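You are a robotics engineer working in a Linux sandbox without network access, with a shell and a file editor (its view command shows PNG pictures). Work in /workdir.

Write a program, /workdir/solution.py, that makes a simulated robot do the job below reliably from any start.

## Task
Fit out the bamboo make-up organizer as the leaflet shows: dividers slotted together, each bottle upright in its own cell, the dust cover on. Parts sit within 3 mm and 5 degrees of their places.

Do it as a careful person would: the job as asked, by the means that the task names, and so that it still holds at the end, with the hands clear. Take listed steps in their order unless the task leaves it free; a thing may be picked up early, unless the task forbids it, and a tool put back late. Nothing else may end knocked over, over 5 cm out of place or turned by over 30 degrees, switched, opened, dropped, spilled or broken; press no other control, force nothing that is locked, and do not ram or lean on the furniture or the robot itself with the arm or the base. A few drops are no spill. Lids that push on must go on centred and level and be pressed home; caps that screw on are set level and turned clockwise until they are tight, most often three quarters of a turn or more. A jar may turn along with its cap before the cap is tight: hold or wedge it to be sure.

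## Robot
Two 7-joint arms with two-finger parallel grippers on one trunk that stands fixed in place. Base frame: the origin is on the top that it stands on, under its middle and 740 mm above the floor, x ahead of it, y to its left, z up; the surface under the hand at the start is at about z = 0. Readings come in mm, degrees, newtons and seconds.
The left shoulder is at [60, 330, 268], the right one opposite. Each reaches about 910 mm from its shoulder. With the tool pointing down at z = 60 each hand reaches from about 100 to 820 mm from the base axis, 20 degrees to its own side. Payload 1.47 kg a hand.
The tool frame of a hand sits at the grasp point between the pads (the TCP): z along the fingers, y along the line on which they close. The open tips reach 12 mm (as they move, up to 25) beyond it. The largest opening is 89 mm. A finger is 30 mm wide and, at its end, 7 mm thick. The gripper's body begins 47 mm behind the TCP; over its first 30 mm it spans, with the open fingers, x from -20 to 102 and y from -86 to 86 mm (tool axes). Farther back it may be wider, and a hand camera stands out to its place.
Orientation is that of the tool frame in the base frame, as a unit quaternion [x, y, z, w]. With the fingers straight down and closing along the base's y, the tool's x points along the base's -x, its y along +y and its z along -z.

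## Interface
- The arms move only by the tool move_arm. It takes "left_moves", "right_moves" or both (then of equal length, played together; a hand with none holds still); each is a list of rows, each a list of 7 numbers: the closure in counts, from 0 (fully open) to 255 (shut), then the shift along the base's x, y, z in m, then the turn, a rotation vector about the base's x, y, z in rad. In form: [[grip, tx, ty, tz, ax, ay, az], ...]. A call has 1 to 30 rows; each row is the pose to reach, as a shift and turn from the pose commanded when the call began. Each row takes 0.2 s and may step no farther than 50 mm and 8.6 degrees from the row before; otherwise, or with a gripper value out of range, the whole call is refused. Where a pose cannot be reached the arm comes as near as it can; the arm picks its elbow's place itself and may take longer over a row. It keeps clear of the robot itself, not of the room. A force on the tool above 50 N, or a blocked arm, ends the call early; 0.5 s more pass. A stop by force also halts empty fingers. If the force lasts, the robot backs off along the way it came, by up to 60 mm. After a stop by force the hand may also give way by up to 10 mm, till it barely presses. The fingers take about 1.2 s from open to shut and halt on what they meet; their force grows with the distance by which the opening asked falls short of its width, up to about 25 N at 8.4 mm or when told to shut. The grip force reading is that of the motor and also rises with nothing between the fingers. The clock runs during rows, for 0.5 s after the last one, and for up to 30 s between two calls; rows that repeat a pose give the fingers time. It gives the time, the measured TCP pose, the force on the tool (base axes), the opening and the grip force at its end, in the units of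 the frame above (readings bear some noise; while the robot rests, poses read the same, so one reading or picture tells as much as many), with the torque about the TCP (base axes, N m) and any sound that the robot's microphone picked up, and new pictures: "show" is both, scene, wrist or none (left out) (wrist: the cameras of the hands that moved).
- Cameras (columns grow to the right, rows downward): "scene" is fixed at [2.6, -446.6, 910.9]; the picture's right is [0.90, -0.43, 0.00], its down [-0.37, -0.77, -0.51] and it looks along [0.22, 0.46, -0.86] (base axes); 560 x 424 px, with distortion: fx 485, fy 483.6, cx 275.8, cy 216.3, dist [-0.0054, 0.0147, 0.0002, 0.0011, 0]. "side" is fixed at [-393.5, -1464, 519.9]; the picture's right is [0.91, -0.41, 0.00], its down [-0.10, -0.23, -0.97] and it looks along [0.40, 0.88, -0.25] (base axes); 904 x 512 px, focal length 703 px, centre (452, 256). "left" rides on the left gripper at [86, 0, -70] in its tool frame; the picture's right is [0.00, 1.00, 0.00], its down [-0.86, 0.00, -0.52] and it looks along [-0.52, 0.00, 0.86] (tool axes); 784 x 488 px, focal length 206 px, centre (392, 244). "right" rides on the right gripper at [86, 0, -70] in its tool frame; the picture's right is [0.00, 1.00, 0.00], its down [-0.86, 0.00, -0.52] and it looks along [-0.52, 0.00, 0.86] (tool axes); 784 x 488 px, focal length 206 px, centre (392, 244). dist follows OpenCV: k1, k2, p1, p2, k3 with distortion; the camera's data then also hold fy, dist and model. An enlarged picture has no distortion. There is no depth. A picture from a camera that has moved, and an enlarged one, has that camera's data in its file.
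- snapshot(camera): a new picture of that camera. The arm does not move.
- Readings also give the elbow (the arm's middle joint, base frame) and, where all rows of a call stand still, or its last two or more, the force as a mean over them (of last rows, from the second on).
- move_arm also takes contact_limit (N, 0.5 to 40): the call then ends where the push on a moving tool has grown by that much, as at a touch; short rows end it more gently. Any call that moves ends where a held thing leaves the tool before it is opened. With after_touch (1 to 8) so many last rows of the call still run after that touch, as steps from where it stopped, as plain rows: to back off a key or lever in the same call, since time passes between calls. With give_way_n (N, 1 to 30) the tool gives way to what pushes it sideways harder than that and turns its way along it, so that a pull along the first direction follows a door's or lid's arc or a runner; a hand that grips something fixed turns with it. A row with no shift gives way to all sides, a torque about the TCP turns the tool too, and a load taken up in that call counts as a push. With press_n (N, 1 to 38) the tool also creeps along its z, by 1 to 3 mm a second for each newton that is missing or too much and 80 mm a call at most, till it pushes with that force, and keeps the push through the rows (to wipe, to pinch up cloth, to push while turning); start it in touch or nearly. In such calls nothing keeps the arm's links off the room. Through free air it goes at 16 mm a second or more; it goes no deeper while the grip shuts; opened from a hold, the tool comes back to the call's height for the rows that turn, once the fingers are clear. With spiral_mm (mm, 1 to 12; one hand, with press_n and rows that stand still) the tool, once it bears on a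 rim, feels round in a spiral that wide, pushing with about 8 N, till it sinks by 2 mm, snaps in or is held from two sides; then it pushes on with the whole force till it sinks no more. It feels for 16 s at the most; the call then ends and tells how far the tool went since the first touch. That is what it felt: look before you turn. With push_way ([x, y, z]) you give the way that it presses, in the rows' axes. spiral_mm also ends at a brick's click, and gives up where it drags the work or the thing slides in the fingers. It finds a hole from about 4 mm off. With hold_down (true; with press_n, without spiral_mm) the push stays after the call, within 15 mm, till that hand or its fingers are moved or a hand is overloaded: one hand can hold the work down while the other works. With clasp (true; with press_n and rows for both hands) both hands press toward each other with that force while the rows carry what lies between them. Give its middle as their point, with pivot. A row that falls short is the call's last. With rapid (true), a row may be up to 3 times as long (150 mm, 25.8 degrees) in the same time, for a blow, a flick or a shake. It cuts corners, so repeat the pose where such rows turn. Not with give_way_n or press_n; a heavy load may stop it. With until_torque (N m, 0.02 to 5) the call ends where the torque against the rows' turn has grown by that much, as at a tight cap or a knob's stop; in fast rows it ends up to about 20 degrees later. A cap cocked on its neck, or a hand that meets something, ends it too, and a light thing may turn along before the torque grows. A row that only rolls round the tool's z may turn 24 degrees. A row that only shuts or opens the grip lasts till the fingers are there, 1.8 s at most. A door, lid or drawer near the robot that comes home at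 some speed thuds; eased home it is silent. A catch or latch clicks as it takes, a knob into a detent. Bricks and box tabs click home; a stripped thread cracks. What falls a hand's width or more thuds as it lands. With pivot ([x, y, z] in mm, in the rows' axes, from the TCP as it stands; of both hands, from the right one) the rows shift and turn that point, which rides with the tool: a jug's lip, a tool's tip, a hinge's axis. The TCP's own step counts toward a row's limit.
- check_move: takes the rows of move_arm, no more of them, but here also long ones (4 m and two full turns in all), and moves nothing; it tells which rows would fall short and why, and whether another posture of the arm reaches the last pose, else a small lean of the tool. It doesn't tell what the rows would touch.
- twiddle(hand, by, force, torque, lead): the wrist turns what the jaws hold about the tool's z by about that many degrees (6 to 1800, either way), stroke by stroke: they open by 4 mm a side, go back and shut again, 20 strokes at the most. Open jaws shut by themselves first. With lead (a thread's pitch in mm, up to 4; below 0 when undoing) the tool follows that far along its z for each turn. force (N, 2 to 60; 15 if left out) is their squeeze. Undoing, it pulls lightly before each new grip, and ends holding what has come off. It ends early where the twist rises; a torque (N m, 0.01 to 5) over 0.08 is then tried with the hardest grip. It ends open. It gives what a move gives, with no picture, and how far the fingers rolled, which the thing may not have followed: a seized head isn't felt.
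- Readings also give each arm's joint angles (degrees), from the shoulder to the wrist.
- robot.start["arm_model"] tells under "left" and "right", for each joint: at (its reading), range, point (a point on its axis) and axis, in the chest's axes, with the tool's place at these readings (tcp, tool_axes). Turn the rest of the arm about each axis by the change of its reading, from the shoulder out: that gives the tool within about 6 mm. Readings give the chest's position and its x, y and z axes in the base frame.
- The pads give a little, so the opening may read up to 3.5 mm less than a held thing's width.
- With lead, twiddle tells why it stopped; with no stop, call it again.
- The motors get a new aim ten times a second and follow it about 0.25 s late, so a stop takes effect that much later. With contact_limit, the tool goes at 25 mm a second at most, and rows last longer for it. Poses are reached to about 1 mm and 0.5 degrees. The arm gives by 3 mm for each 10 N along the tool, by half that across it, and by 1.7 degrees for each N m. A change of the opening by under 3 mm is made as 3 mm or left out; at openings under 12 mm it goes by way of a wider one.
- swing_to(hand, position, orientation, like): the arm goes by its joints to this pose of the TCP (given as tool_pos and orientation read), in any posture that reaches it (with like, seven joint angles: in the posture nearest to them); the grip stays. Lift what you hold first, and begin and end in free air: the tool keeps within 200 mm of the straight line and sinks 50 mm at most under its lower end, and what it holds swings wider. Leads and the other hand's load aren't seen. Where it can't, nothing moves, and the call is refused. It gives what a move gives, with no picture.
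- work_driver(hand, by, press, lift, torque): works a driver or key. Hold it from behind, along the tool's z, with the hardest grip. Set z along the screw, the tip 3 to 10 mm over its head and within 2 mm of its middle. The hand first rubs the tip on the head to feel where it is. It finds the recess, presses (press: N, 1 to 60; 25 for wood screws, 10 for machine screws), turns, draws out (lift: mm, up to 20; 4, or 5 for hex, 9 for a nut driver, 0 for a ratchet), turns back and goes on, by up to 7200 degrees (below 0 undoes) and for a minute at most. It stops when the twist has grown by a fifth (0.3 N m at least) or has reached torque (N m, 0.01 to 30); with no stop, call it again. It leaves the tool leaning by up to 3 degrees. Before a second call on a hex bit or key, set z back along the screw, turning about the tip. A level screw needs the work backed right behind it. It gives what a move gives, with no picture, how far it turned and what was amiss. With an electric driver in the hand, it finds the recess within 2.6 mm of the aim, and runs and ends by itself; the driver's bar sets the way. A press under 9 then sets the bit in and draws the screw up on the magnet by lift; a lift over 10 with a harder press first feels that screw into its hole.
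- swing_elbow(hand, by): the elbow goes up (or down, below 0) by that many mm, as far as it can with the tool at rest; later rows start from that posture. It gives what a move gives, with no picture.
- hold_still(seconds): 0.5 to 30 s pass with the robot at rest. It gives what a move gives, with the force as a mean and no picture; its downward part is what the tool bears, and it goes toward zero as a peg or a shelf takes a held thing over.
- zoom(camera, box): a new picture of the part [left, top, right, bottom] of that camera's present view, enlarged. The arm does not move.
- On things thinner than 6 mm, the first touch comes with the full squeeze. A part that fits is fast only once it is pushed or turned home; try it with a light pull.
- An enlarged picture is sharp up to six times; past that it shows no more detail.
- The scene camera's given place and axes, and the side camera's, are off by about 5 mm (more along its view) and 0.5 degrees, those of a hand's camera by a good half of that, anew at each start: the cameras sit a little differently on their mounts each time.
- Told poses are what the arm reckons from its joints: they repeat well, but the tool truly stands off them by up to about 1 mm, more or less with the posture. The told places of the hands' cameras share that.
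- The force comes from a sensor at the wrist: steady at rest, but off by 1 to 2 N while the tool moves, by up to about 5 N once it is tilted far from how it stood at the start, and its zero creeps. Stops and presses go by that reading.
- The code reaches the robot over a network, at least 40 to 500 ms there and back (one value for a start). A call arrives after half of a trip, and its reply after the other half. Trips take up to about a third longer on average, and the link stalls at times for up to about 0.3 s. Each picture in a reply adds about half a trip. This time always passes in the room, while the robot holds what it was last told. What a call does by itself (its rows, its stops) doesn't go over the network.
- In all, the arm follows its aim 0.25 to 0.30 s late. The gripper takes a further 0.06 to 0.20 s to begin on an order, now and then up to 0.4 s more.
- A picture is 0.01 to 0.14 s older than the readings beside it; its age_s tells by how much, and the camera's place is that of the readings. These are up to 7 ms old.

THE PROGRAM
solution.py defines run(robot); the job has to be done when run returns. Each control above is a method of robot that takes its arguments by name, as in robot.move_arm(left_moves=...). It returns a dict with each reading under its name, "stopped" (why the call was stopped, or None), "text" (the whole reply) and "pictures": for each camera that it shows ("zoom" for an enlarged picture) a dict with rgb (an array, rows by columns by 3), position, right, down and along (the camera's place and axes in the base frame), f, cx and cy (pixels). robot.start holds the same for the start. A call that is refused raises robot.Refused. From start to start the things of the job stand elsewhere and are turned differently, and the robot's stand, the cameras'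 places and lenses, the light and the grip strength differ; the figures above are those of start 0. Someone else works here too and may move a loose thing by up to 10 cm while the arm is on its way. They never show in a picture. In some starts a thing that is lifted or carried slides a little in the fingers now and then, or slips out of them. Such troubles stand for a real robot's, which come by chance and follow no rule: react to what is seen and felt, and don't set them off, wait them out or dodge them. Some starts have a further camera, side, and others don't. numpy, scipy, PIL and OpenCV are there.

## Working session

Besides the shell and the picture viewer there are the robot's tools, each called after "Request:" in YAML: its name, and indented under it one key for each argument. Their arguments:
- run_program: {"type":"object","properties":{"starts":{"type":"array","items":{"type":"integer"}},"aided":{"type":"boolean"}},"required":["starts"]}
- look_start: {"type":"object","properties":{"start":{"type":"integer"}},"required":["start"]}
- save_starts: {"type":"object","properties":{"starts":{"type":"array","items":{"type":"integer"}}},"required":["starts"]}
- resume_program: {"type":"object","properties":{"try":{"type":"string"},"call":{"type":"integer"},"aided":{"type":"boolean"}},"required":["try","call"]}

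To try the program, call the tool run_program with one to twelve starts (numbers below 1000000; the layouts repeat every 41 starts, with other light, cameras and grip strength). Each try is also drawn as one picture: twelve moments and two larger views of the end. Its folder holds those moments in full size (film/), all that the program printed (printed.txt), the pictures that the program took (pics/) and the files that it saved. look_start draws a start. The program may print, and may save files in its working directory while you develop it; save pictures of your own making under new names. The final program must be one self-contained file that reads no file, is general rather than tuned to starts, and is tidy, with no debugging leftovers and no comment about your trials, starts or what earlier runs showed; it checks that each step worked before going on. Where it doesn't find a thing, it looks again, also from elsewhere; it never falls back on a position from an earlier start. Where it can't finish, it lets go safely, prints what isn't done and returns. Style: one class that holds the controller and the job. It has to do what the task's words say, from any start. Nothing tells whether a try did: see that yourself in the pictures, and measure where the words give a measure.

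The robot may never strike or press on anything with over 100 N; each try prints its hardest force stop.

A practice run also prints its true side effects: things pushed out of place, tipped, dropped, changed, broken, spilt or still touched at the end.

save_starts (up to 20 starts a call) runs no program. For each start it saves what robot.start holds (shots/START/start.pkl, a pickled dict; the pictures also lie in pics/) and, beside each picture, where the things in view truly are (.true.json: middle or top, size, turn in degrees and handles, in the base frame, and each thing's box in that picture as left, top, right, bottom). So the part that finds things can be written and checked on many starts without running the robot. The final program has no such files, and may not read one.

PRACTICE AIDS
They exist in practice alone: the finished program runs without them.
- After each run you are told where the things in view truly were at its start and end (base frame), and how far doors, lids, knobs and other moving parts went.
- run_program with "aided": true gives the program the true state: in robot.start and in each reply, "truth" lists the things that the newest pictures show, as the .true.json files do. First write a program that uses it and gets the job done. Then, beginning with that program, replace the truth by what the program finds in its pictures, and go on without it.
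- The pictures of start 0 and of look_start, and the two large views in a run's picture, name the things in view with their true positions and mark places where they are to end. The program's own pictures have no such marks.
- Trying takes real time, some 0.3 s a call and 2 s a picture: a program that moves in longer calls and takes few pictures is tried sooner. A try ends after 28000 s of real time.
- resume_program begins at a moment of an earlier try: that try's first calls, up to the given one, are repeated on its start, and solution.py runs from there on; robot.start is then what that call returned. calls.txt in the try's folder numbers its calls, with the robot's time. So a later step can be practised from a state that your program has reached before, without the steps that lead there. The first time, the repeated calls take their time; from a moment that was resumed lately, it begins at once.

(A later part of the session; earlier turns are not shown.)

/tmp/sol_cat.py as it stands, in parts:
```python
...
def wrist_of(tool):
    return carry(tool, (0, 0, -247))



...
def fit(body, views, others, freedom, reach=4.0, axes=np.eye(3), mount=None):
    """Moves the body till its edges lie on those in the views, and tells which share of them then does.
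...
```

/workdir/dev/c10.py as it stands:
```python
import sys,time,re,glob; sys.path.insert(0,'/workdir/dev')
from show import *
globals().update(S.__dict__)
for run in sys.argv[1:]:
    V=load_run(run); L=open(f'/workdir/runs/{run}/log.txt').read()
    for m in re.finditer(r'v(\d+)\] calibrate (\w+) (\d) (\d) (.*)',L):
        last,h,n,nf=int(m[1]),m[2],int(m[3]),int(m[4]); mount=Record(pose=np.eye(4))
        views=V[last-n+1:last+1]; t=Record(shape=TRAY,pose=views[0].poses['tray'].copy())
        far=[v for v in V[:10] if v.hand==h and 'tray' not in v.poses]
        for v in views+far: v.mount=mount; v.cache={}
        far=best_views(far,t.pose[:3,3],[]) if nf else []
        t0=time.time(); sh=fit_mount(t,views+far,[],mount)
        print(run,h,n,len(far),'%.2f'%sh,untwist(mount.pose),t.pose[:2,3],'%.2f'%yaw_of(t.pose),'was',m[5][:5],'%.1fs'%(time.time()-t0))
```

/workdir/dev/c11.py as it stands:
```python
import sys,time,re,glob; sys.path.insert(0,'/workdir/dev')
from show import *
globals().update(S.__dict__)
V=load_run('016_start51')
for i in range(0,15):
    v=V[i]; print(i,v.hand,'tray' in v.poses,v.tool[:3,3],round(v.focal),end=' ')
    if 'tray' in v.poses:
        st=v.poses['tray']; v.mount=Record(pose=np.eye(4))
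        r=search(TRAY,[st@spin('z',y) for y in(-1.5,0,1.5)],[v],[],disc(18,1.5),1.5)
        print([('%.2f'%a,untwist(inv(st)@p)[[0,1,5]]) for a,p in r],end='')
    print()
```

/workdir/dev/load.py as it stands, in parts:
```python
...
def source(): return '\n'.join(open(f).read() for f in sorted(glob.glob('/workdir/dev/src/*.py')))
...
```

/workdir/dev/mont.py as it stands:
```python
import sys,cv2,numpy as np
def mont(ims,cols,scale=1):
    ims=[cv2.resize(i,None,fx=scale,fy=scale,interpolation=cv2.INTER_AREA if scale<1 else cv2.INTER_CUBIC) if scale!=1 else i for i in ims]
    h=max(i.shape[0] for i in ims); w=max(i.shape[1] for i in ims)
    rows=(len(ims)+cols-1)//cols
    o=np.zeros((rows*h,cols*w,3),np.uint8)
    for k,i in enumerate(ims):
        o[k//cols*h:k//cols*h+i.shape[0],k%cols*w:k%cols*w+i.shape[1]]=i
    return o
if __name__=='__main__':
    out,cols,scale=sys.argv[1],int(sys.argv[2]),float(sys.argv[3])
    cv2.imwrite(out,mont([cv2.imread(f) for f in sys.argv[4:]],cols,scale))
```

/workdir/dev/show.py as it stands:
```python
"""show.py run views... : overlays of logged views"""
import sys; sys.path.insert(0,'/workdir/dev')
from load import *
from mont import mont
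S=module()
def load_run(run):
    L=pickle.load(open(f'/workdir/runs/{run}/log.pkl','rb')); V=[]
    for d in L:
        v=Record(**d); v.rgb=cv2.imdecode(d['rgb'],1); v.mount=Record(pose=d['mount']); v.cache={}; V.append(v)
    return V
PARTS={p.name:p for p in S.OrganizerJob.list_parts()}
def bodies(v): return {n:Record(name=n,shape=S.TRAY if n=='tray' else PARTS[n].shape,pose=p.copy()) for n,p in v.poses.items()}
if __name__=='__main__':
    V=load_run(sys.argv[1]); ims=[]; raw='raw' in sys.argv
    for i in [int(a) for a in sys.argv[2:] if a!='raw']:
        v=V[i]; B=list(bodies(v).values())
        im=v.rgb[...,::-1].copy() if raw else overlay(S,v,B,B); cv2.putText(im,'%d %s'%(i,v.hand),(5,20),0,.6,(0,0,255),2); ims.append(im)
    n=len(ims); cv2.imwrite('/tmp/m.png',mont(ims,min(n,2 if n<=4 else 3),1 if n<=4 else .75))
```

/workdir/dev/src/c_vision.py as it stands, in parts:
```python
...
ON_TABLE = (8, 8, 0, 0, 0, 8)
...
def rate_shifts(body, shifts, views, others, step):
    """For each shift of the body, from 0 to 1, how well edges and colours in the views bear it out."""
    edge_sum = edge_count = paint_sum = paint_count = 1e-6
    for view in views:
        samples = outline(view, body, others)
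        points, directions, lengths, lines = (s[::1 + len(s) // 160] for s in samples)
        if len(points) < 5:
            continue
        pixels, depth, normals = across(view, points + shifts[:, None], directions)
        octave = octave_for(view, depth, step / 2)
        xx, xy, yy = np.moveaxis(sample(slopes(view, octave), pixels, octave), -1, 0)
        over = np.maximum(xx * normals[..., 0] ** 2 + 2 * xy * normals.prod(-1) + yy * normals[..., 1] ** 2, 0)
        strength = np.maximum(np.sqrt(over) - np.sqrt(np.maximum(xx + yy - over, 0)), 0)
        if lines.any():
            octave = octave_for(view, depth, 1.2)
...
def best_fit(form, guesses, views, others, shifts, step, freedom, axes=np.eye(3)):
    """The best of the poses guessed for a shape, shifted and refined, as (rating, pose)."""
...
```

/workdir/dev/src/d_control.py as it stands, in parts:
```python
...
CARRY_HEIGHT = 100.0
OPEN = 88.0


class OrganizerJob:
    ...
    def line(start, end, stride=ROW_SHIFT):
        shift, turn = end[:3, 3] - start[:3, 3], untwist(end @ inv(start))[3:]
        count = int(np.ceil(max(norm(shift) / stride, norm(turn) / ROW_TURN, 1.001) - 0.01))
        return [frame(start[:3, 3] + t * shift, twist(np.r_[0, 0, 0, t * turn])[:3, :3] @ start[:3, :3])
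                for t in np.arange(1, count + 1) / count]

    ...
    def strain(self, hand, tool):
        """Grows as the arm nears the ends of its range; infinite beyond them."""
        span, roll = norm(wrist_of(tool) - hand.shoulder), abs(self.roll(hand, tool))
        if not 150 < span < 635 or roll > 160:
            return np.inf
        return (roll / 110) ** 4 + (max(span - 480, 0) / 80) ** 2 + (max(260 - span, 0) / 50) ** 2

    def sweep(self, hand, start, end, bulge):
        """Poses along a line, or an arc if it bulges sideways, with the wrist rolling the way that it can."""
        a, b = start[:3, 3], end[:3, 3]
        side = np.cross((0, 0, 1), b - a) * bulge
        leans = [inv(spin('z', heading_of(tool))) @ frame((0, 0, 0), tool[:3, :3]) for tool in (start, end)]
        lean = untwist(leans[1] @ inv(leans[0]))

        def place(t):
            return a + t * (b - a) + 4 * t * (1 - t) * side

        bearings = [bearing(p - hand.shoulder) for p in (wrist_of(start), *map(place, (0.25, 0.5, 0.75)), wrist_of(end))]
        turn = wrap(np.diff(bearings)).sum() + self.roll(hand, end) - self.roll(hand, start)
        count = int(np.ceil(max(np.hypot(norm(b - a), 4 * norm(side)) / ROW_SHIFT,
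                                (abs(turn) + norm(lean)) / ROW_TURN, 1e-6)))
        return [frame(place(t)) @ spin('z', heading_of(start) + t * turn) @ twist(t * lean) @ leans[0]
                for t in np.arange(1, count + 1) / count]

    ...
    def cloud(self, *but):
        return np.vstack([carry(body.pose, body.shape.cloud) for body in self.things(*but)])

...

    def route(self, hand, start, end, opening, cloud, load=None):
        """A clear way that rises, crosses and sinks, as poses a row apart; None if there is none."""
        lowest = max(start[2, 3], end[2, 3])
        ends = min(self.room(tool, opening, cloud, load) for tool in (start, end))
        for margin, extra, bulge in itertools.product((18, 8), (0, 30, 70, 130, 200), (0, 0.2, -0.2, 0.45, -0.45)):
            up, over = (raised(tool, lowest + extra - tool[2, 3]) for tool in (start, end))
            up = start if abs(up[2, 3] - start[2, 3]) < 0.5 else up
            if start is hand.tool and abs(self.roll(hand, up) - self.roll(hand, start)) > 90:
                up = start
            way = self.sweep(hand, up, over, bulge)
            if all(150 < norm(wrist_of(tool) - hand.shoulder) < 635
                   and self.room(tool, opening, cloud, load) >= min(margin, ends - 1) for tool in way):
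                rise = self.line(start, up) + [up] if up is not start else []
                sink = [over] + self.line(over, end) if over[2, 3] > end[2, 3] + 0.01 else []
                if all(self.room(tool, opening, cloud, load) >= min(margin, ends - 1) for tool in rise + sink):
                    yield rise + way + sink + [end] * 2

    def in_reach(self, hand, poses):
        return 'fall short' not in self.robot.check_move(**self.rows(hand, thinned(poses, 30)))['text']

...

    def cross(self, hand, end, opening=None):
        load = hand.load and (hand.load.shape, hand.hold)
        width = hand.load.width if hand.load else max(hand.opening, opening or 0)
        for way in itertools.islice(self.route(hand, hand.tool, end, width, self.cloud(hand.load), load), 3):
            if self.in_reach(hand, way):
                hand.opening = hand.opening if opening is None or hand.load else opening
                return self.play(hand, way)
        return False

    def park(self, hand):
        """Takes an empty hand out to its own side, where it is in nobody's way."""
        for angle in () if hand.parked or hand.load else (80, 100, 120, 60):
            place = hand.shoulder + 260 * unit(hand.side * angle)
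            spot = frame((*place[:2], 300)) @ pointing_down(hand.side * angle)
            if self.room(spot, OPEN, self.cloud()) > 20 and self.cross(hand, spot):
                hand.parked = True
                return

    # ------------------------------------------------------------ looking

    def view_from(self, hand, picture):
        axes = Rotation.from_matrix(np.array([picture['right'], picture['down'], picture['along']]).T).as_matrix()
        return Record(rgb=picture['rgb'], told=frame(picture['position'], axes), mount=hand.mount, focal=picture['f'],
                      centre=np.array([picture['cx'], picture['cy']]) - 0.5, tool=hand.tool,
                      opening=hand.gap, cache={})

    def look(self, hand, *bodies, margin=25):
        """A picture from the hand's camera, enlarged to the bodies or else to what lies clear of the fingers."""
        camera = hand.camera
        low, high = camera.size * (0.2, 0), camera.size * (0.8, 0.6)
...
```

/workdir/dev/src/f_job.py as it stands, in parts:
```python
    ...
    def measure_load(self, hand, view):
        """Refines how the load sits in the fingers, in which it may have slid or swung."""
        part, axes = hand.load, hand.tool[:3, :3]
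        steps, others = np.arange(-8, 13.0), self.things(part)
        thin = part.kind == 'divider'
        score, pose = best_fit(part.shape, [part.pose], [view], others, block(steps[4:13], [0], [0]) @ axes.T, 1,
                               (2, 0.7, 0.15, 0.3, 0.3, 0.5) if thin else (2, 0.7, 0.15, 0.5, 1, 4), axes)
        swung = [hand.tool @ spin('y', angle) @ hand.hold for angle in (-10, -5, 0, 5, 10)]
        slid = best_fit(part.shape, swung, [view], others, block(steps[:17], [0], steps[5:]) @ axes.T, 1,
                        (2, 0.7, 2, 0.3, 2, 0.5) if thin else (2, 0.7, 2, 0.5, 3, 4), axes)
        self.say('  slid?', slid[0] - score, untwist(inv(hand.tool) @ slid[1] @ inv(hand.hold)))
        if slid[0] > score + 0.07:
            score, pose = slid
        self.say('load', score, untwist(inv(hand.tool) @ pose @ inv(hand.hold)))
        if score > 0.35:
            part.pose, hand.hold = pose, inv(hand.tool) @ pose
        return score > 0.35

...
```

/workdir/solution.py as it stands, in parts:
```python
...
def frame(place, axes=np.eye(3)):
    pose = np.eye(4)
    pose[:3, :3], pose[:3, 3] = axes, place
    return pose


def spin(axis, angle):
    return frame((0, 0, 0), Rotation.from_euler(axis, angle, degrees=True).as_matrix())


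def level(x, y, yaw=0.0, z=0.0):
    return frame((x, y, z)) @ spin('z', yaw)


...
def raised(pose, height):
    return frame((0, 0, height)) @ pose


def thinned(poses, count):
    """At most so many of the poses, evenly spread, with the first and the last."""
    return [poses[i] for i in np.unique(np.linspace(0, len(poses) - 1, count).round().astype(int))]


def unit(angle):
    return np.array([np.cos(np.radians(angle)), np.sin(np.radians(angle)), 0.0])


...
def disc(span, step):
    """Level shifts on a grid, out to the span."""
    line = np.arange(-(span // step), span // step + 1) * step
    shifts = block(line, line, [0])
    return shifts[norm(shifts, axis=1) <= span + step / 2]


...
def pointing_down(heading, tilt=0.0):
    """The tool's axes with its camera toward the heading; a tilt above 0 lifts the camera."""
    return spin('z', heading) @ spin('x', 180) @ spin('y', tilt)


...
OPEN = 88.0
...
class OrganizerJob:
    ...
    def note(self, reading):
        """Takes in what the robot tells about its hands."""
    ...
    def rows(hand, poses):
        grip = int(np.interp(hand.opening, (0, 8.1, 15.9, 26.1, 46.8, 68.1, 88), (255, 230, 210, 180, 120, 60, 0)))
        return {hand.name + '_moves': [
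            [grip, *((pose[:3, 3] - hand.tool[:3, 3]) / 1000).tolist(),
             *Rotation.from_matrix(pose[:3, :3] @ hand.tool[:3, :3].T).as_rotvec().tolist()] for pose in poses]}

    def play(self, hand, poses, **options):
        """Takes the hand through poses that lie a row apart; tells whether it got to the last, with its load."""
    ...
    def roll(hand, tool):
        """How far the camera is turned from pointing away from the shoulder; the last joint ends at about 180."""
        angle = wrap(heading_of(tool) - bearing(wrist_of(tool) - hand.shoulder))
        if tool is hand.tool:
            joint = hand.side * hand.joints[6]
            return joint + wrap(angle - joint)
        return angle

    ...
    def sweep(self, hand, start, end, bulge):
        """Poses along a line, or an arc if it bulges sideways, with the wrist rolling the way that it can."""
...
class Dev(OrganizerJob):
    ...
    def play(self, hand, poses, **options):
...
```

```bash
cd /workdir && sed -n '1,8p;100,108p;132,142p' runs/016_start51/log.txt | cut -c1-150; sed -i 's/range(0,15)/range(14,18)/' dev/c11.py; python3 dev/c11.py; python3 dev/show.py 016_start51 15 16 17
```

```text
[  60|c35|v9] spot wood [0.67 0.24]
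[  60|c36|v9]   check: right (row 23: joint 7 at its end (1 is at the shoulder); short by 2.0 mm and 52.0 degrees; another postu
[  82|c51|v13] calibrate right 4 3 0.97 [-2.   -1.05 -6.13 -0.17  0.02  0.12]
[  82|c52|v13]   check: right (row 23: the arm would meet the robot's body; short by 5.0 mm and 71.0 degrees; another posture of 
[  82|c54|v13]   check: right (row 23: joint 7 at its end (1 is at the shoulder); short by 17.0 mm and 134.0 degrees; another pos
[  82|c55|v13]   check: right (row 22: the arm would meet the robot's body; short by 5.0 mm and 35.0 degrees; another posture of 
[  82|c57|v13]   check: right (row 22: joint 7 at its end (1 is at the shoulder); short by 16.0 mm and 129.0 degrees; another pos
[  82|c58|v13]   check: right (row 20: the arm would meet the robot's body; short by 12.0 mm and 84.0 degrees; another posture of
[  82|c186|v13]   check: left (row 25: the arm would meet the other arm; short by 19.0 mm and 2.0 degrees; no clear posture reache
[  82|c187|v13]   check: right (row 23: the arm would meet the robot's body; short by 5.0 mm and 71.0 degrees; another posture of 
[  82|c189|v13]   check: right (row 23: joint 7 at its end (1 is at the shoulder); short by 17.0 mm and 134.0 degrees; another pos
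[  82|c190|v13]   check: right (row 22: the arm would meet the robot's body; short by 5.0 mm and 35.0 degrees; another posture of 
[  82|c192|v13]   check: right (row 22: joint 7 at its end (1 is at the shoulder); short by 16.0 mm and 129.0 degrees; another pos
[  82|c193|v13]   check: right (row 20: the arm would meet the robot's body; short by 12.0 mm and 84.0 degrees; another posture of
[  82|c194|v13]   check: right (row 21: joint 7 at its end (1 is at the shoulder); short by 14.0 mm and 127.0 degrees; another pos
[  82|c195|v13]   check: right (row 20: the arm would meet the robot's body; short by 11.0 mm and 76.0 degrees; another posture of
[  82|c196|v13]   check: right (row 25: the arm would meet the robot's body; short by 6.0 mm and 82.0 degrees; another posture of 
[  82|c230|v13]   check: left (row 21: the arm would meet the other arm; short by 14.0 mm and 1.0 degrees; no clear posture reache
[  82|c231|v13]   check: left (row 24: the arm would meet the other arm; short by 18.0 mm and 1.0 degrees; no clear posture reache
[ 116|c235|v14] spot wood [0.77 0.23]
[ 124|c239|v14]   check: left (row 20: the arm would meet the robot's body; short by 3.0 mm and 40.0 degrees; another posture of t
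[ 124|c240|v14]   check: left (row 20: joint 7 at its end (1 is at the shoulder); short by 3.0 mm and 40.0 degrees; another postur
[ 124|c241|v14]   check: left (row 21: joint 7 at its end (1 is at the shoulder); short by 6.0 mm and 42.0 degrees; another postur
[ 124|c242|v14]   check: left (row 22: joint 7 at its end (1 is at the shoulder); short by 4.0 mm and 49.0 degrees; another postur
[ 124|c244|v14]   check: left (row 23: joint 7 at its end (1 is at the shoulder); short by 4.0 mm and 48.0 degrees; another postur
[ 124|c247|v14]   check: left (row 25: joint 7 at its end (1 is at the shoulder); short by 5.0 mm and 60.0 degrees; another postur
[ 142|c257|v17] calibrate left 3 0 0.97 [-1.52  0.89 -5.18 -0.16 -0.46  0.45]
[ 142|c257|v17] spot walnut [0.61 0.13]
14 right True [459.7   8.9 259.7] 344 [('0.67', array([-2.1 , -2.61, -0.  ])), ('0.62', array([-2.1 , -2.61,  1.5 ])), ('0.60', array([-0.64, -2.93, -1.5 ]))]
15 left True [468.1  69.7 160.5] 369 [('0.68', array([-0.83,  3.25, -0.  ])), ('0.65', array([-0.83,  3.25,  1.5 ])), ('0.63', array([ 0.32,  1.47, -1.5 ]))]
16 left True [443.8  23.6 214.9] 434 [('0.64', array([-0.64, -2.93, -1.5 ])), ('0.54', array([ 0.,  0., -0.])), ('0.51', array([-0.96, -4.4 ,  1.5 ]))]
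17 left True [469.6 -20.2 160.3] 347 [('0.68', array([ 4.08, -2.42, -0.  ])), ('0.66', array([ 4.08, -2.42,  1.5 ])), ('0.62', array([ 4.08, -2.42, -1.5 ]))]
```

View /tmp/m.png

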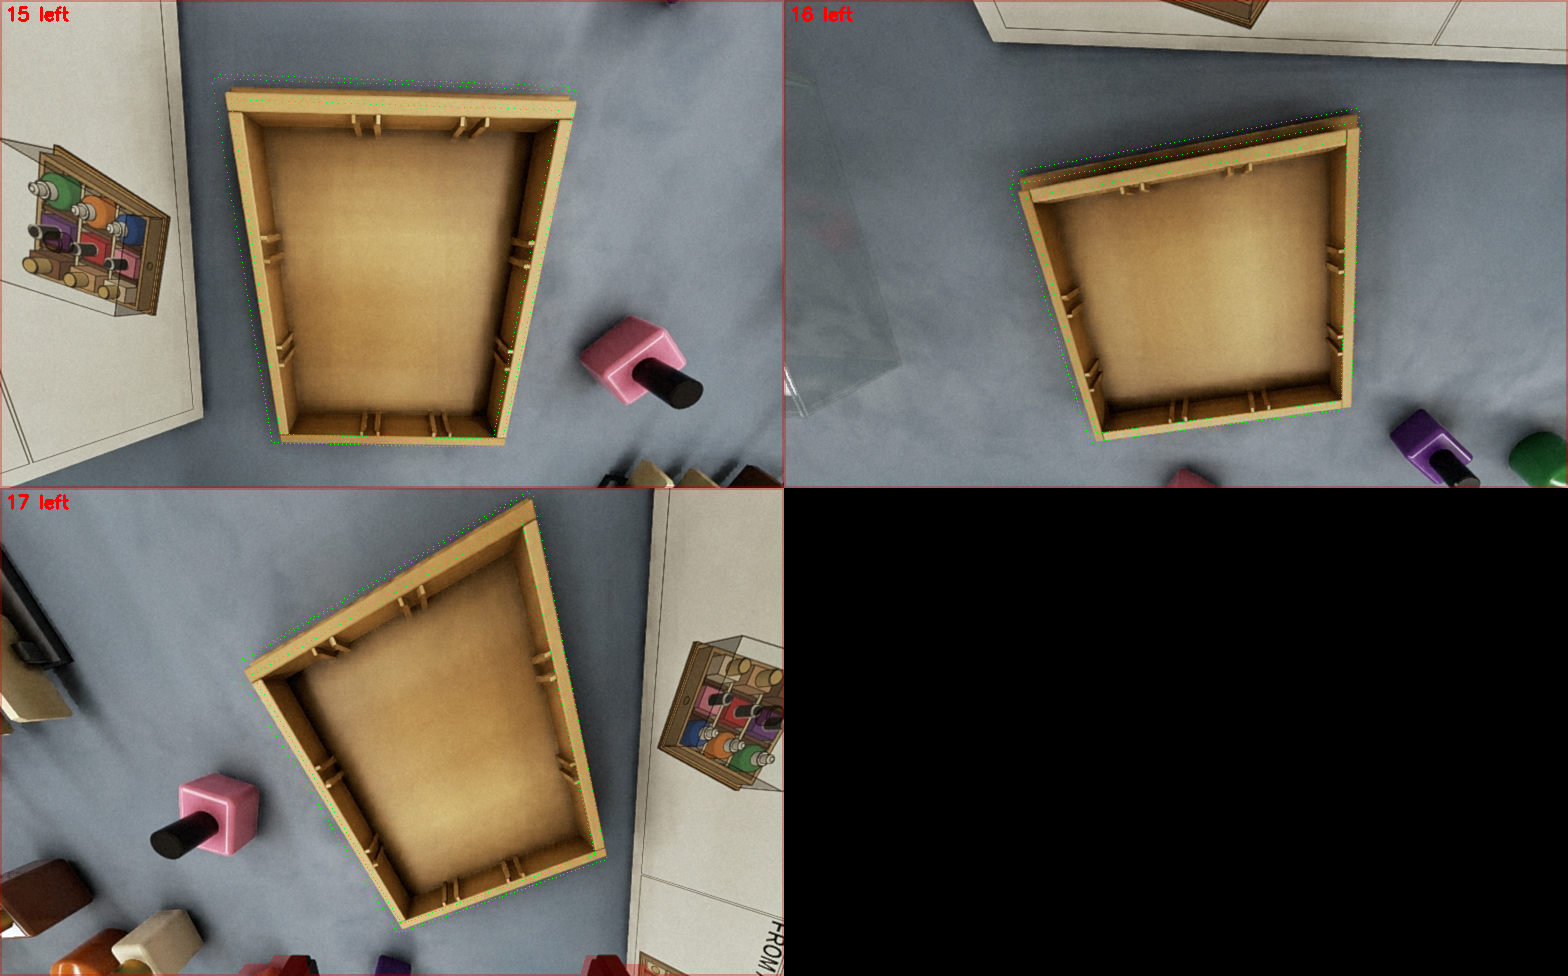

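```bash
cd /workdir && python3 - <<'E'
p='/workdir/dev/src/c_vision.py'; s=open(p).read()
s=s.replace('''    for view in views:
        guesses = [start @ spin('z', yaw) for yaw in (-1.5, 0, 1.5)]
        _, pose = best_fit(body.shape, guesses, [view], others, disc(18, 1.5), 1.5, ON_TABLE)
''','''    guesses = [start @ level(0, 0, yaw, z) for yaw in (-1.5, 0, 1.5) for z in (-8, -4, 0, 4, 8)]
    for view in views:
        _, pose = best_fit(body.shape, guesses, [view], others, disc(16, 1.5), 1.5, (8, 8, 4, 0, 0, 8))
''')
open(p,'w').write(s)
E
python3 dev/c10.py 016_start{42,55,51,57} | cut -c1-120
python3 - <<'E'
import sys; sys.path.insert(0,'/workdir/dev')
from load import source
s=source()+'''
np.set_printoptions(precision=0,suppress=True,linewidth=200)
def run(robot):
    job=OrganizerJob.__new__(OrganizerJob); job.robot=robot
    job.hands=[Record(name=n,side=sd,shoulder=np.array([60.,330.*sd,268.]),opening=OPEN,load=None,parked=False) for n,sd in(('left',1),('right',-1))]
    job.note(robot.start); h=job.hands[1]
    def show(t): print(t,np.array(h.joints),'elbow',np.array(job.reading['right_elbow']),'roll %.0f'%job.roll(h,h.tool),h.tool[:3,3])
    def way():
        spot=frame((*(h.shoulder+260*unit(-80))[:2],300))@pointing_down(-80)
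        up=raised(h.tool,300-h.tool[2,3]); return [up]+job.sweep(h,up,spot,0)
    show('start'); w=way(); print(np.array([job.roll(h,t) for t in w])); print(robot.check_move(**job.rows(h,thinned(w,30)))['text'][-170:])
    for k in range(0,len(w),4):
        job.play(h,w[k:k+4]); show(k)
        if k>=16: break
    r=robot.swing_elbow(hand='right',by=300); job.note(r); show('swung'); print(r['text'][:200])
    w=way(); print(robot.check_move(**job.rows(h,thinned(w,30)))['text'][-170:])
'''
open('/workdir/solution.py','w').write(s)
E
```

```text
016_start42 right 4 1 0.98 [ 0.01  1.34  0.96  0.1  -0.01 -0.11] [223.65  43.51] 86.49 was 0.63  1.9s
016_start42 right 4 0 0.99 [ 0.05  2.6   1.36  0.41  0.08 -0.37] [223.56  43.5 ] 86.77 was 0.99  1.5s
016_start42 left 3 3 0.97 [ 1.22  3.04  4.25  0.1  -0.02  0.19] [222.82  44.32] 86.48 was 0.75  2.1s
016_start42 left 4 0 0.97 [ 0.99  3.19  4.26  0.17  0.32 -0.51] [222.93  44.21] 87.28 was 0.59  1.5s
016_start55 right 4 3 0.97 [ 0.32  4.67 -2.79  0.29  0.03  0.05] [213.82  21.81] 91.52 was 0.97  2.5s
016_start55 left 3 3 0.98 [ 1.6  -0.86 -0.45  0.2   0.35  0.01] [215.76  22.6 ] 91.46 was 0.64  2.0s
016_start55 left 4 0 0.98 [ 1.75 -1.11 -0.4   0.18  0.4  -0.23] [215.75  22.62] 91.71 was 0.62  1.6s
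016_start51 right 4 3 0.97 [-2.01 -1.04 -6.13 -0.17  0.02  0.12] [478.8   25.46] 12.28 was 0.97  2.8s
016_start51 left 3 0 0.98 [-1.68  0.89 -5.22 -0.16 -0.36  0.29] [478.15  26.48] 12.23 was 0.97  1.0s
016_start57 right 4 2 0.93 [-0.5   4.62 -2.53  0.09 -0.2   0.03] [249.18  36.4 ] 87.88 was 0.59  2.1s
016_start57 right 4 0 0.94 [-0.46  4.46 -2.43  0.07 -0.04 -0.28] [249.14  36.36] 88.23 was 0.94  1.5s
016_start57 left 3 3 0.97 [ 1.48 -0.4   5.12  0.35  0.09 -0.06] [248.73  36.18] 87.83 was 0.97  2.3s
```

Request:
resume_program:
  try: "016_start51"
  call: 50
  aided: true

```text
start 51: the program ran to its end; ended at 92 s after 8 calls; force stops 0; side effects: none; picture: runs/017_start51/film.png
truly, at the start (base frame, mm): bamboo organizer middle [478.0, 26.0, 19.0], turned 12.0 degrees; long brown divider middle [147.0, 154.0, 23.0], turned -88.0 degrees; short cream divider middle [227.0, 156.0, 23.0], turned -88.0 degrees; long brown divider middle [187.0, 155.0, 23.0], turned -88.0 degrees; short cream divider middle [267.0, 157.0, 23.0], turned -88.0 degrees; brown foundation bottle middle [177.0, -3.0, 37.0], turned -6.0 degrees; beige foundation bottle middle [280.0, -129.0, 37.0], turned 108.0 degrees; cream foundation bottle middle [238.0, -60.0, 37.0], turned 173.0 degrees; purple nail lacquer bottle middle [392.0, -141.0, 35.0], turned 144.0 degrees; red nail lacquer bottle middle [277.0, -269.0, 35.0], turned -139.0 degrees; pink nail lacquer bottle middle [331.0, 26.0, 35.0], turned -30.0 degrees; green serum bottle middle [383.0, -234.0, 39.0], turned 175.0 degrees; orange serum bottle middle [176.0, -67.0, 39.0], turned 114.0 degrees; blue serum bottle middle [524.0, -257.0, 39.0], turned 104.0 degrees; clear dust cover middle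 [496.0, 318.0, 55.0], turned 0.0 degrees; divider holder middle [207.0, 156.0, 9.0], turned -88.0 degrees
truly, at the end (base frame, mm): bamboo organizer middle [478.0, 26.0, 19.0], turned 12.0 degrees; long brown divider middle [147.0, 154.0, 23.0], turned -88.0 degrees; short cream divider middle [227.0, 156.0, 23.0], turned -88.0 degrees; long brown divider middle [187.0, 155.0, 23.0], turned -88.0 degrees; short cream divider middle [267.0, 157.0, 23.0], turned -88.0 degrees; brown foundation bottle middle [177.0, -3.0, 37.0], turned -6.0 degrees; beige foundation bottle middle [280.0, -129.0, 37.0], turned 108.0 degrees; cream foundation bottle middle [238.0, -60.0, 37.0], turned 173.0 degrees; purple nail lacquer bottle middle [392.0, -141.0, 35.0], turned 144.0 degrees; red nail lacquer bottle middle [277.0, -269.0, 35.0], turned -139.0 degrees; pink nail lacquer bottle middle [331.0, 26.0, 35.0], turned -30.0 degrees; green serum bottle middle [383.0, -234.0, 39.0], turned 175.0 degrees; orange serum bottle middle [176.0, -67.0, 39.0], turned 114.0 degrees; blue serum bottle middle [524.0, -257.0, 39.0], turned 104.0 degrees; clear dust cover middle [496.0, 318.0, 55.0], turned 0.0 degrees
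start [   4.   27.   38.   99.  -19.   60. -107.] elbow [ 227. -286.  510.] roll 119 [520.   4. 160.]
[119. 112. 105.  98.  91.  85.  78.  72.  65.  59.  53.  48.  42.  37.  33.  29.  25.  22.  19.  17.  16.  15.  15.  15.  14.  13.  12.  10.   7.   4.   0.]
hort: row 23, 24, 25, 26, 27, 28, 29, 30 (row 23: the arm would meet the robot's body; short by 5.0 mm and 71.0 degrees; another posture of the arm reaches the last pose)
0 [ -3.   5.  38. 101.  -3.  75. -96.] elbow [ 127. -301.  557.] roll 98 [478. -56. 300.]
4 [ -7. -16.  32. 119.   9.  74. -80.] elbow [  27. -298.  562.] roll 72 [ 422. -133.  300.]
8 [-13. -33.  26. 132.  14.  79. -62.] elbow [ -53. -280.  539.] roll 48 [ 368. -212.  299.]
12 [-21. -49.  20. 142.  15.  86. -46.] elbow [-110. -246.  497.] roll 29 [ 312. -291.  300.]
16 [-33. -59.  13. 147.  11.  92. -33.] elbow [-121. -198.  463.] roll 18 [ 257. -370.  300.]
swung [-27. -58.   9. 147.   8.  91. -28.] elbow [-133. -224.  469.] roll 18 [ 257. -369.  300.]
time_s: 91.5
left_tool_pos: [106.2, 586.3, 300.1]
left_orientation: [0.767, 0.641, -0.002, -0.001]
left_contact_force: [-0.1, -0.5, 0.2]
left_moment: [0.09, -0.01, 0.01]
left_opening: 88.8
left_grippe
every row is in reach
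```

```bash
cd /workdir
cat dev/mont.py; ls shots/*/pics/*side.png | wc -l; python3 - <<'E'
import glob,cv2,sys
sys.path.insert(0,'/workdir/dev')
from mont import mont
fs=sorted(glob.glob('/workdir/shots/*/pics/*side.png'),key=lambda f:int(f.split('/')[3]))
ims=[]
for f in fs[:20]:
    im=cv2.imread(f); cv2.putText(im,f.split('/')[3],(10,50),0,1.8,(0,0,255),4); ims.append(im)
cv2.imwrite('/tmp/m.png',mont(ims,4,.45))
E
```

```text
import sys,cv2,numpy as np
def mont(ims,cols,scale=1):
    ims=[cv2.resize(i,None,fx=scale,fy=scale,interpolation=cv2.INTER_AREA if scale<1 else cv2.INTER_CUBIC) if scale!=1 else i for i in ims]
    h=max(i.shape[0] for i in ims); w=max(i.shape[1] for i in ims)
    rows=(len(ims)+cols-1)//cols
    o=np.zeros((rows*h,cols*w,3),np.uint8)
    for k,i in enumerate(ims):
        o[k//cols*h:k//cols*h+i.shape[0],k%cols*w:k%cols*w+i.shape[1]]=i
    return o
if __name__=='__main__':
    out,cols,scale=sys.argv[1],int(sys.argv[2]),float(sys.argv[3])
    cv2.imwrite(out,mont([cv2.imread(f) for f in sys.argv[4:]],cols,scale))
40
```

View /tmp/m.png

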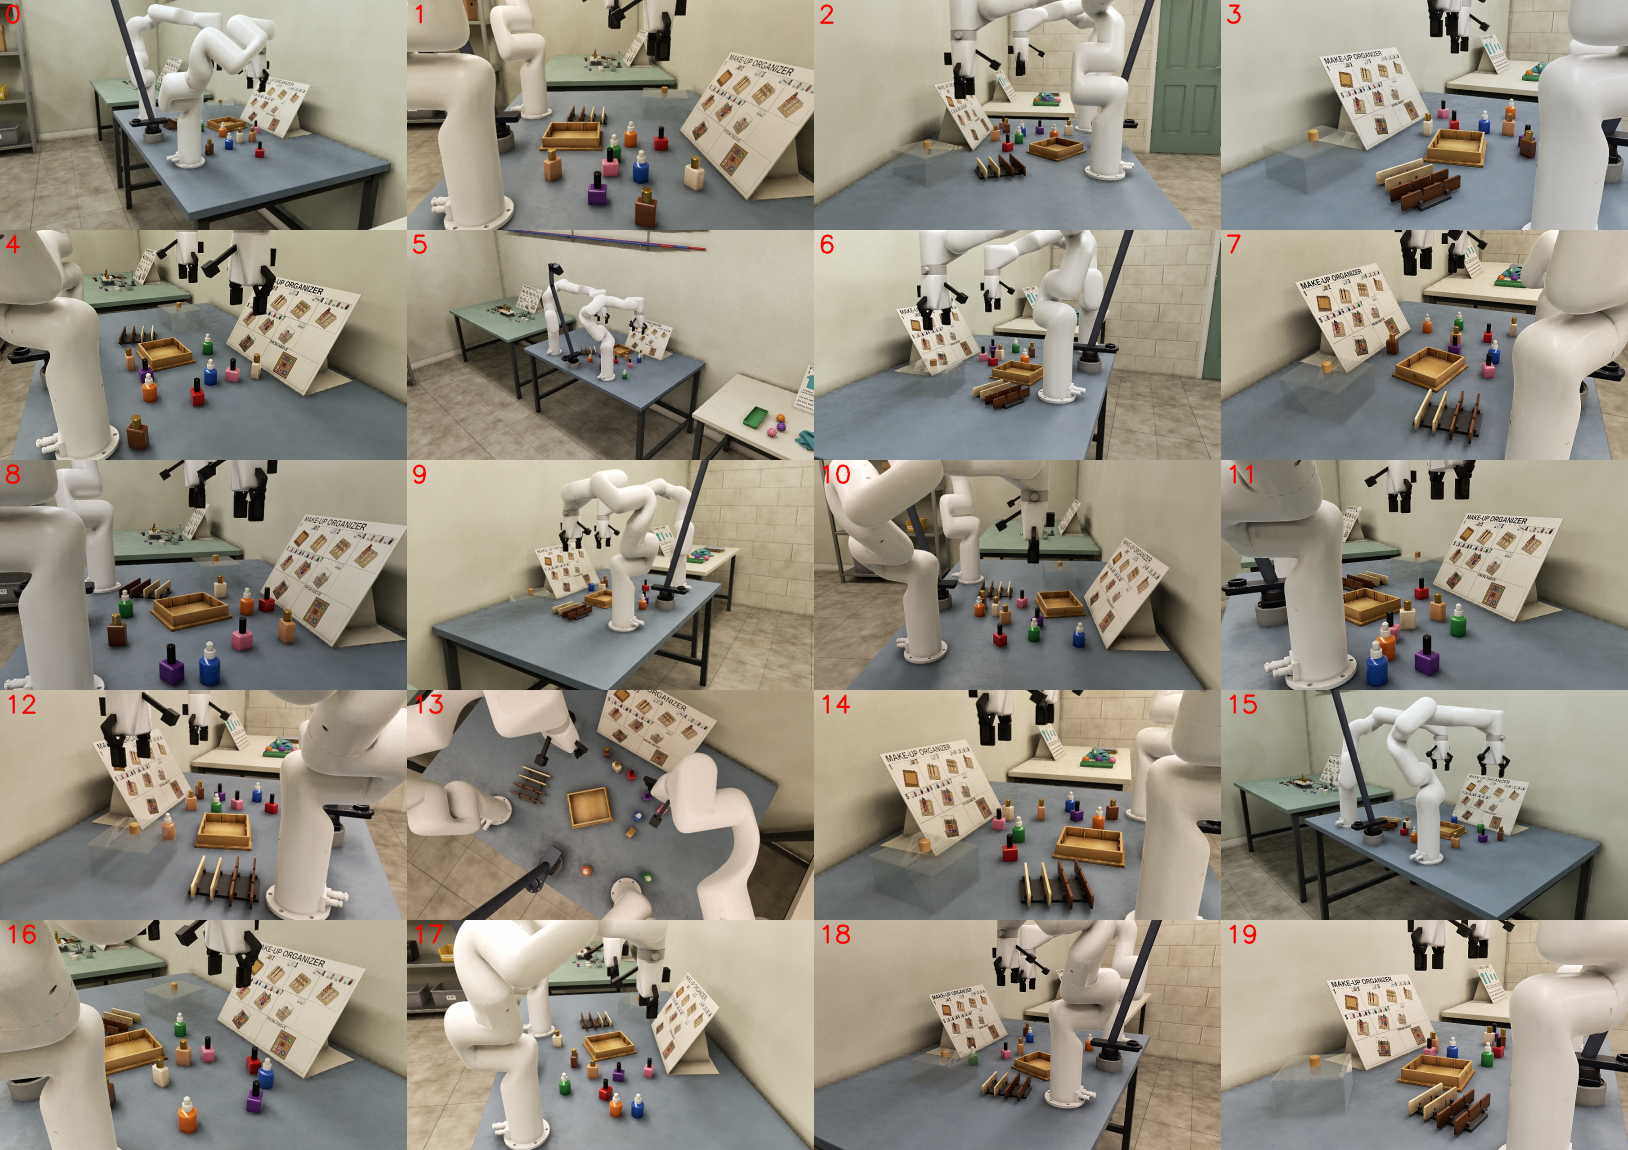

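```bash
cd /workdir && grep "slid?\|true load" runs/016_start44/log.txt | tail -n 36 | cut -c16-90 | paste - - | awk '{$1=$1};1' | cut -c1-150
python3 - <<'E'
p='/workdir/dev/src/d_control.py'; s=open(p).read()
a=s.index("    def route(self"); b=s.index("    def in_reach")
s=s[:a]+'''    def routes(self, hand, start, end, opening, cloud, load=None):
        """Clear ways that rise, cross and sink, as poses a row apart; first those short and well off the shoulder."""
        lowest, options = max(start[2, 3], end[2, 3]), []
        for extra, bulge in itertools.product((0, 30, 70, 130, 200), (0, 0.2, -0.2, 0.45, -0.45)):
            up, over = (raised(tool, lowest + extra - tool[2, 3]) for tool in (start, end))
            way = self.sweep(hand, up, over, bulge, self.roll(hand, start))
            wrists = np.array([wrist_of(tool) for tool in way]) - hand.shoulder
            if norm(wrists, axis=1).max() < MAX_SPAN:
                cost = extra / 50 + 3 * abs(bulge) + max(300 - norm(wrists[:, :2], axis=1).min(), 0) / 40
                options.append((cost, self.line(start, up) + way + self.line(over, end)))
        ends = min(self.room(tool, opening, cloud, load) for tool in (start, end))
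        tight = []
        for _, way in sorted(options, key=first_of):
            room = min(self.room(tool, opening, cloud, load) for tool in way)
            if room >= min(18, ends - 1):
                yield way + [end]
            elif room >= 8:
                tight.append(way + [end])
        yield from tight

'''+s[b:]
s=s.replace("def sweep(self, hand, start, end, bulge):","def sweep(self, hand, start, end, bulge, first_roll):")
s=s.replace("self.roll(hand, end) - self.roll(hand, start)\n","self.roll(hand, end) - first_roll\n")
s=s.replace("if not 150 < span < 635 or roll > 160:","if not 150 < span < MAX_SPAN or roll > 160:")
s=s.replace("OPEN = 88.0\n","OPEN = 88.0\nMAX_SPAN = 635.0\n")
a=s.index("    def cross(self"); b=s.index("    # ------------------------------------------------------------ looking")
s=s[:a]+'''    def cross(self, hand, end, opening=None):
        load = hand.load and (hand.load.shape, hand.hold)
        width = hand.load.width if hand.load else max(hand.opening, opening or 0)
        for again in (False, True):
            if again and not self.raise_elbow(hand):
                break
            for way in itertools.islice(self.routes(hand, hand.tool, end, width, self.cloud(hand.load), load), 3):
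                if self.in_reach(hand, way):
                    hand.opening = hand.opening if opening is None or hand.load else opening
                    return self.play(hand, way)
        return False

    def raise_elbow(self, hand):
        """Tells whether the elbow moved."""
        before = self.reading[hand.name + '_elbow']
        self.note(self.robot.swing_elbow(hand=hand.name, by=300))
        return norm(np.subtract(self.reading[hand.name + '_elbow'], before)) > 15

    def park(self, hand):
        """Takes an empty hand out to its own side, where it is in nobody's way."""
        for angle in () if hand.parked or hand.load else (80, 100, 120, 60, 30):
            place = hand.shoulder + 340 * unit(hand.side * angle)
            spot = frame((*place[:2], 220)) @ pointing_down(hand.side * angle)
            if self.room(spot, OPEN, self.cloud()) > 20 and self.cross(hand, spot):
                self.raise_elbow(hand)
                hand.parked = True
                return

'''+s[b:]
open(p,'w').write(s)
p='/workdir/dev/src/f_job.py'; s=open(p).read()
s=s.replace("self.route(","self.routes(")
s=s.replace("        if slid[0] > score + 0.07:","        if slid[0] > score + 0.1 and not thin:")
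open(p,'w').write(s)
E
cat > dev/c12.py <<'E'
"""ratings and shares, true vs displaced, for rechecks"""
import sys,time,re,glob; sys.path.insert(0,'/workdir/dev')
from show import *
globals().update(S.__dict__)
rng=np.random.default_rng(0); out={}
for run in sys.argv[1:]:
    V=load_run(run); L=open(f'/workdir/runs/{run}/log.txt').read()
    for m in re.finditer(r'v(\d+)\] (tray|recheck [a-z ]+\d?) 0',L):
        v=V[int(m[1])]; B=bodies(v); name=m[2].replace('recheck ','').strip()
        if 'divider' in name: continue
        b=B[name]; O=[o for o in B.values() if o is not b]; key=name if name in('tray','dust cover') else name.split()[1]
        if name=='tray' and (v.load=='dust cover' or norm(B['dust cover'].pose[:2,3]-b.pose[:2,3])<5): key='tray+cover'
        elif name=='tray' and rng.random()<.7: continue
        for moved in (0,1,1):
            g=frame(moved*rng.uniform(15,70)*unit(rng.uniform(0,360)))@b.pose@spin('z',moved*rng.uniform(-20,20))
            sc,p=best_fit(b.shape,[g@spin('z',y) for y in((0,) if name=='tray' else (-6,0,6))],[v],O,disc(4.5 if name=='tray' else 9,1.5),1.5,ON_TABLE)
            sh=fit(Record(shape=b.shape,pose=p),[v],O,ON_TABLE,.6)
            out.setdefault((key,moved),[]).append((sc,sh))
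for k in sorted(out):
    a=np.array(out[k]); print(k,len(a),'rating',np.percentile(a[:,0],(0,10,50,90,100)),'share',np.percentile(a[:,1],(0,10,50,90,100)))
E
python3 dev/c12.py 016_start{44,51,56,57}
```

```text
slid? 0.01 [-5.46 -0.09 4.31 0.11 2.95 0.14] true load [ 0.03 -0.31 -0.03] yaw 0.81 tilt 1 gap 18.90
slid? 0.00 [-0.77 0.15 1.14 -0. 0.53 -0.85] true load [-0.31 -0.58 0.16] yaw -0.46 tilt 0 gap 18.90
slid? 0.02 [-5.72 0.38 3.99 -0.1 2.96 -4.08] true load [ 0.28 -0.67 -0.51] yaw 0.54 tilt 0 gap 18.90
slid? 0.05 [-5.28 0.14 3.77 -0.06 3.61 -0.72] true load [-0.08 -0.48 0. ] yaw 0.46 tilt 1 gap 18.90
slid? 0.06 [-1.5 0.18 1.31 0.57 -0.23 -1.12] true load [-1.12 -0.93 -0.09] yaw 2.36 tilt 1 gap 18.90
slid? -0.02 [-1.43 -0.29 -1.06 0.44 0.46 -3.08] true load [ 1.1 0.27 -0.47] yaw -1.17 tilt 1 gap 18.90
slid? 0.06 [-5.18 0.19 4.72 0.2 3.05 0.27] true load [ 0.1 0.5 -0.22] yaw 0.17 tilt 0 gap 16.10
slid? 0.02 [-1.18 -0.03 1.48 0.11 -0.07 -0.26] true load [ 0.06 0.07 -0.53] yaw -0.57 tilt 1 gap 16.10
slid? 0.00 [-0.88 0.07 0.49 0.04 0.46 1.26] true load [-0.56 0.14 -0.2 ] yaw 0.07 tilt 0 gap 16.10
slid? 0.00 [-1.06 -0.07 0.71 0.25 0.22 -0.67] true load [-0.35 -0.08 -0.41] yaw -0.62 tilt 0 gap 16.10
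slid? -0.00 [ 2.21 -0.14 -1.18 0.02 -1.53 1.11] true load [-0.3 -0.49 0.13] yaw 0.83 tilt 0 gap 16.10
slid? 0.00 [ 1.73 0.31 -0.23 0.26 -1.29 -0.2 ] true load [-0.73 0.05 -0.25] yaw 0.45 tilt 1 gap 16.10
slid? -0.00 [-3.12 -0.05 2.04 0.25 2.3 -0.34] true load [-0.3 0.02 0.31] yaw 38.57 tilt 0 gap 19.50
slid? 0.03 [-3.55 -0.13 1.91 -0.07 2.28 1.52] true load [-0.24 -0.18 -0.65] yaw 39.25 tilt 0 gap 19.50
slid? 0.00 [-1.29 -0.12 0.81 -0.36 1.03 1.89] true load [-0.68 -0.54 0.23] yaw 20.89 tilt 1 gap 19.50
slid? -0.01 [ 0.59 -0.36 -0.61 -0.33 -0.17 0.06] true load [-0.51 -0.59 0.27] yaw 22.03 tilt 0 gap 19.50
slid? 0.02 [-3.57 -0.22 3.08 0.03 2.29 -0.37] true load [ 0.17 -0.67 -0.04] yaw -10.79 tilt 0 gap 19.50
slid? 0.02 [-2.47 0.29 1.28 0.11 1.85 -1.13] true load [ 0.22 -0.61 -0.77] yaw -12.41 tilt 1 gap 19.50
('dust cover', 0) 1 rating [0.53 0.53 0.53 0.53 0.53] share [0.48 0.48 0.48 0.48 0.48]
('dust cover', 1) 2 rating [0.03 0.03 0.04 0.04 0.04] share [0.07 0.07 0.07 0.07 0.07]
('foundation', 0) 3 rating [0.7  0.71 0.75 0.79 0.8 ] share [0.91 0.92 0.93 0.96 0.96]
('foundation', 1) 6 rating [0.08 0.09 0.12 0.25 0.26] share [0.06 0.09 0.16 0.35 0.41]
('lacquer', 0) 3 rating [0.73 0.73 0.74 0.75 0.76] share [0.97 0.97 0.98 0.98 0.98]
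('lacquer', 1) 6 rating [0.08 0.08 0.11 0.28 0.32] share [0.02 0.07 0.14 0.23 0.26]
('serum', 0) 3 rating [0.71 0.71 0.72 0.75 0.76] share [0.98 0.98 0.99 1.   1.  ]
('serum', 1) 6 rating [0.03 0.08 0.15 0.28 0.37] share [0.   0.06 0.14 0.29 0.3 ]
('tray', 0) 29 rating [0.65 0.71 0.77 0.8  0.82] share [0.89 0.95 0.98 1.   1.  ]
('tray', 1) 58 rating [0.12 0.15 0.26 0.38 0.48] share [0.05 0.11 0.24 0.4  0.46]
('tray+cover', 0) 3 rating [0.42 0.43 0.47 0.49 0.5 ] share [0.76 0.79 0.94 0.95 0.95]
('tray+cover', 1) 6 rating [0.04 0.08 0.13 0.19 0.25] share [0.11 0.19 0.34 0.39 0.4 ]
```

```bash
cd /workdir && python3 dev/show.py 016_start44 68 70
```

```text
(no output)
```

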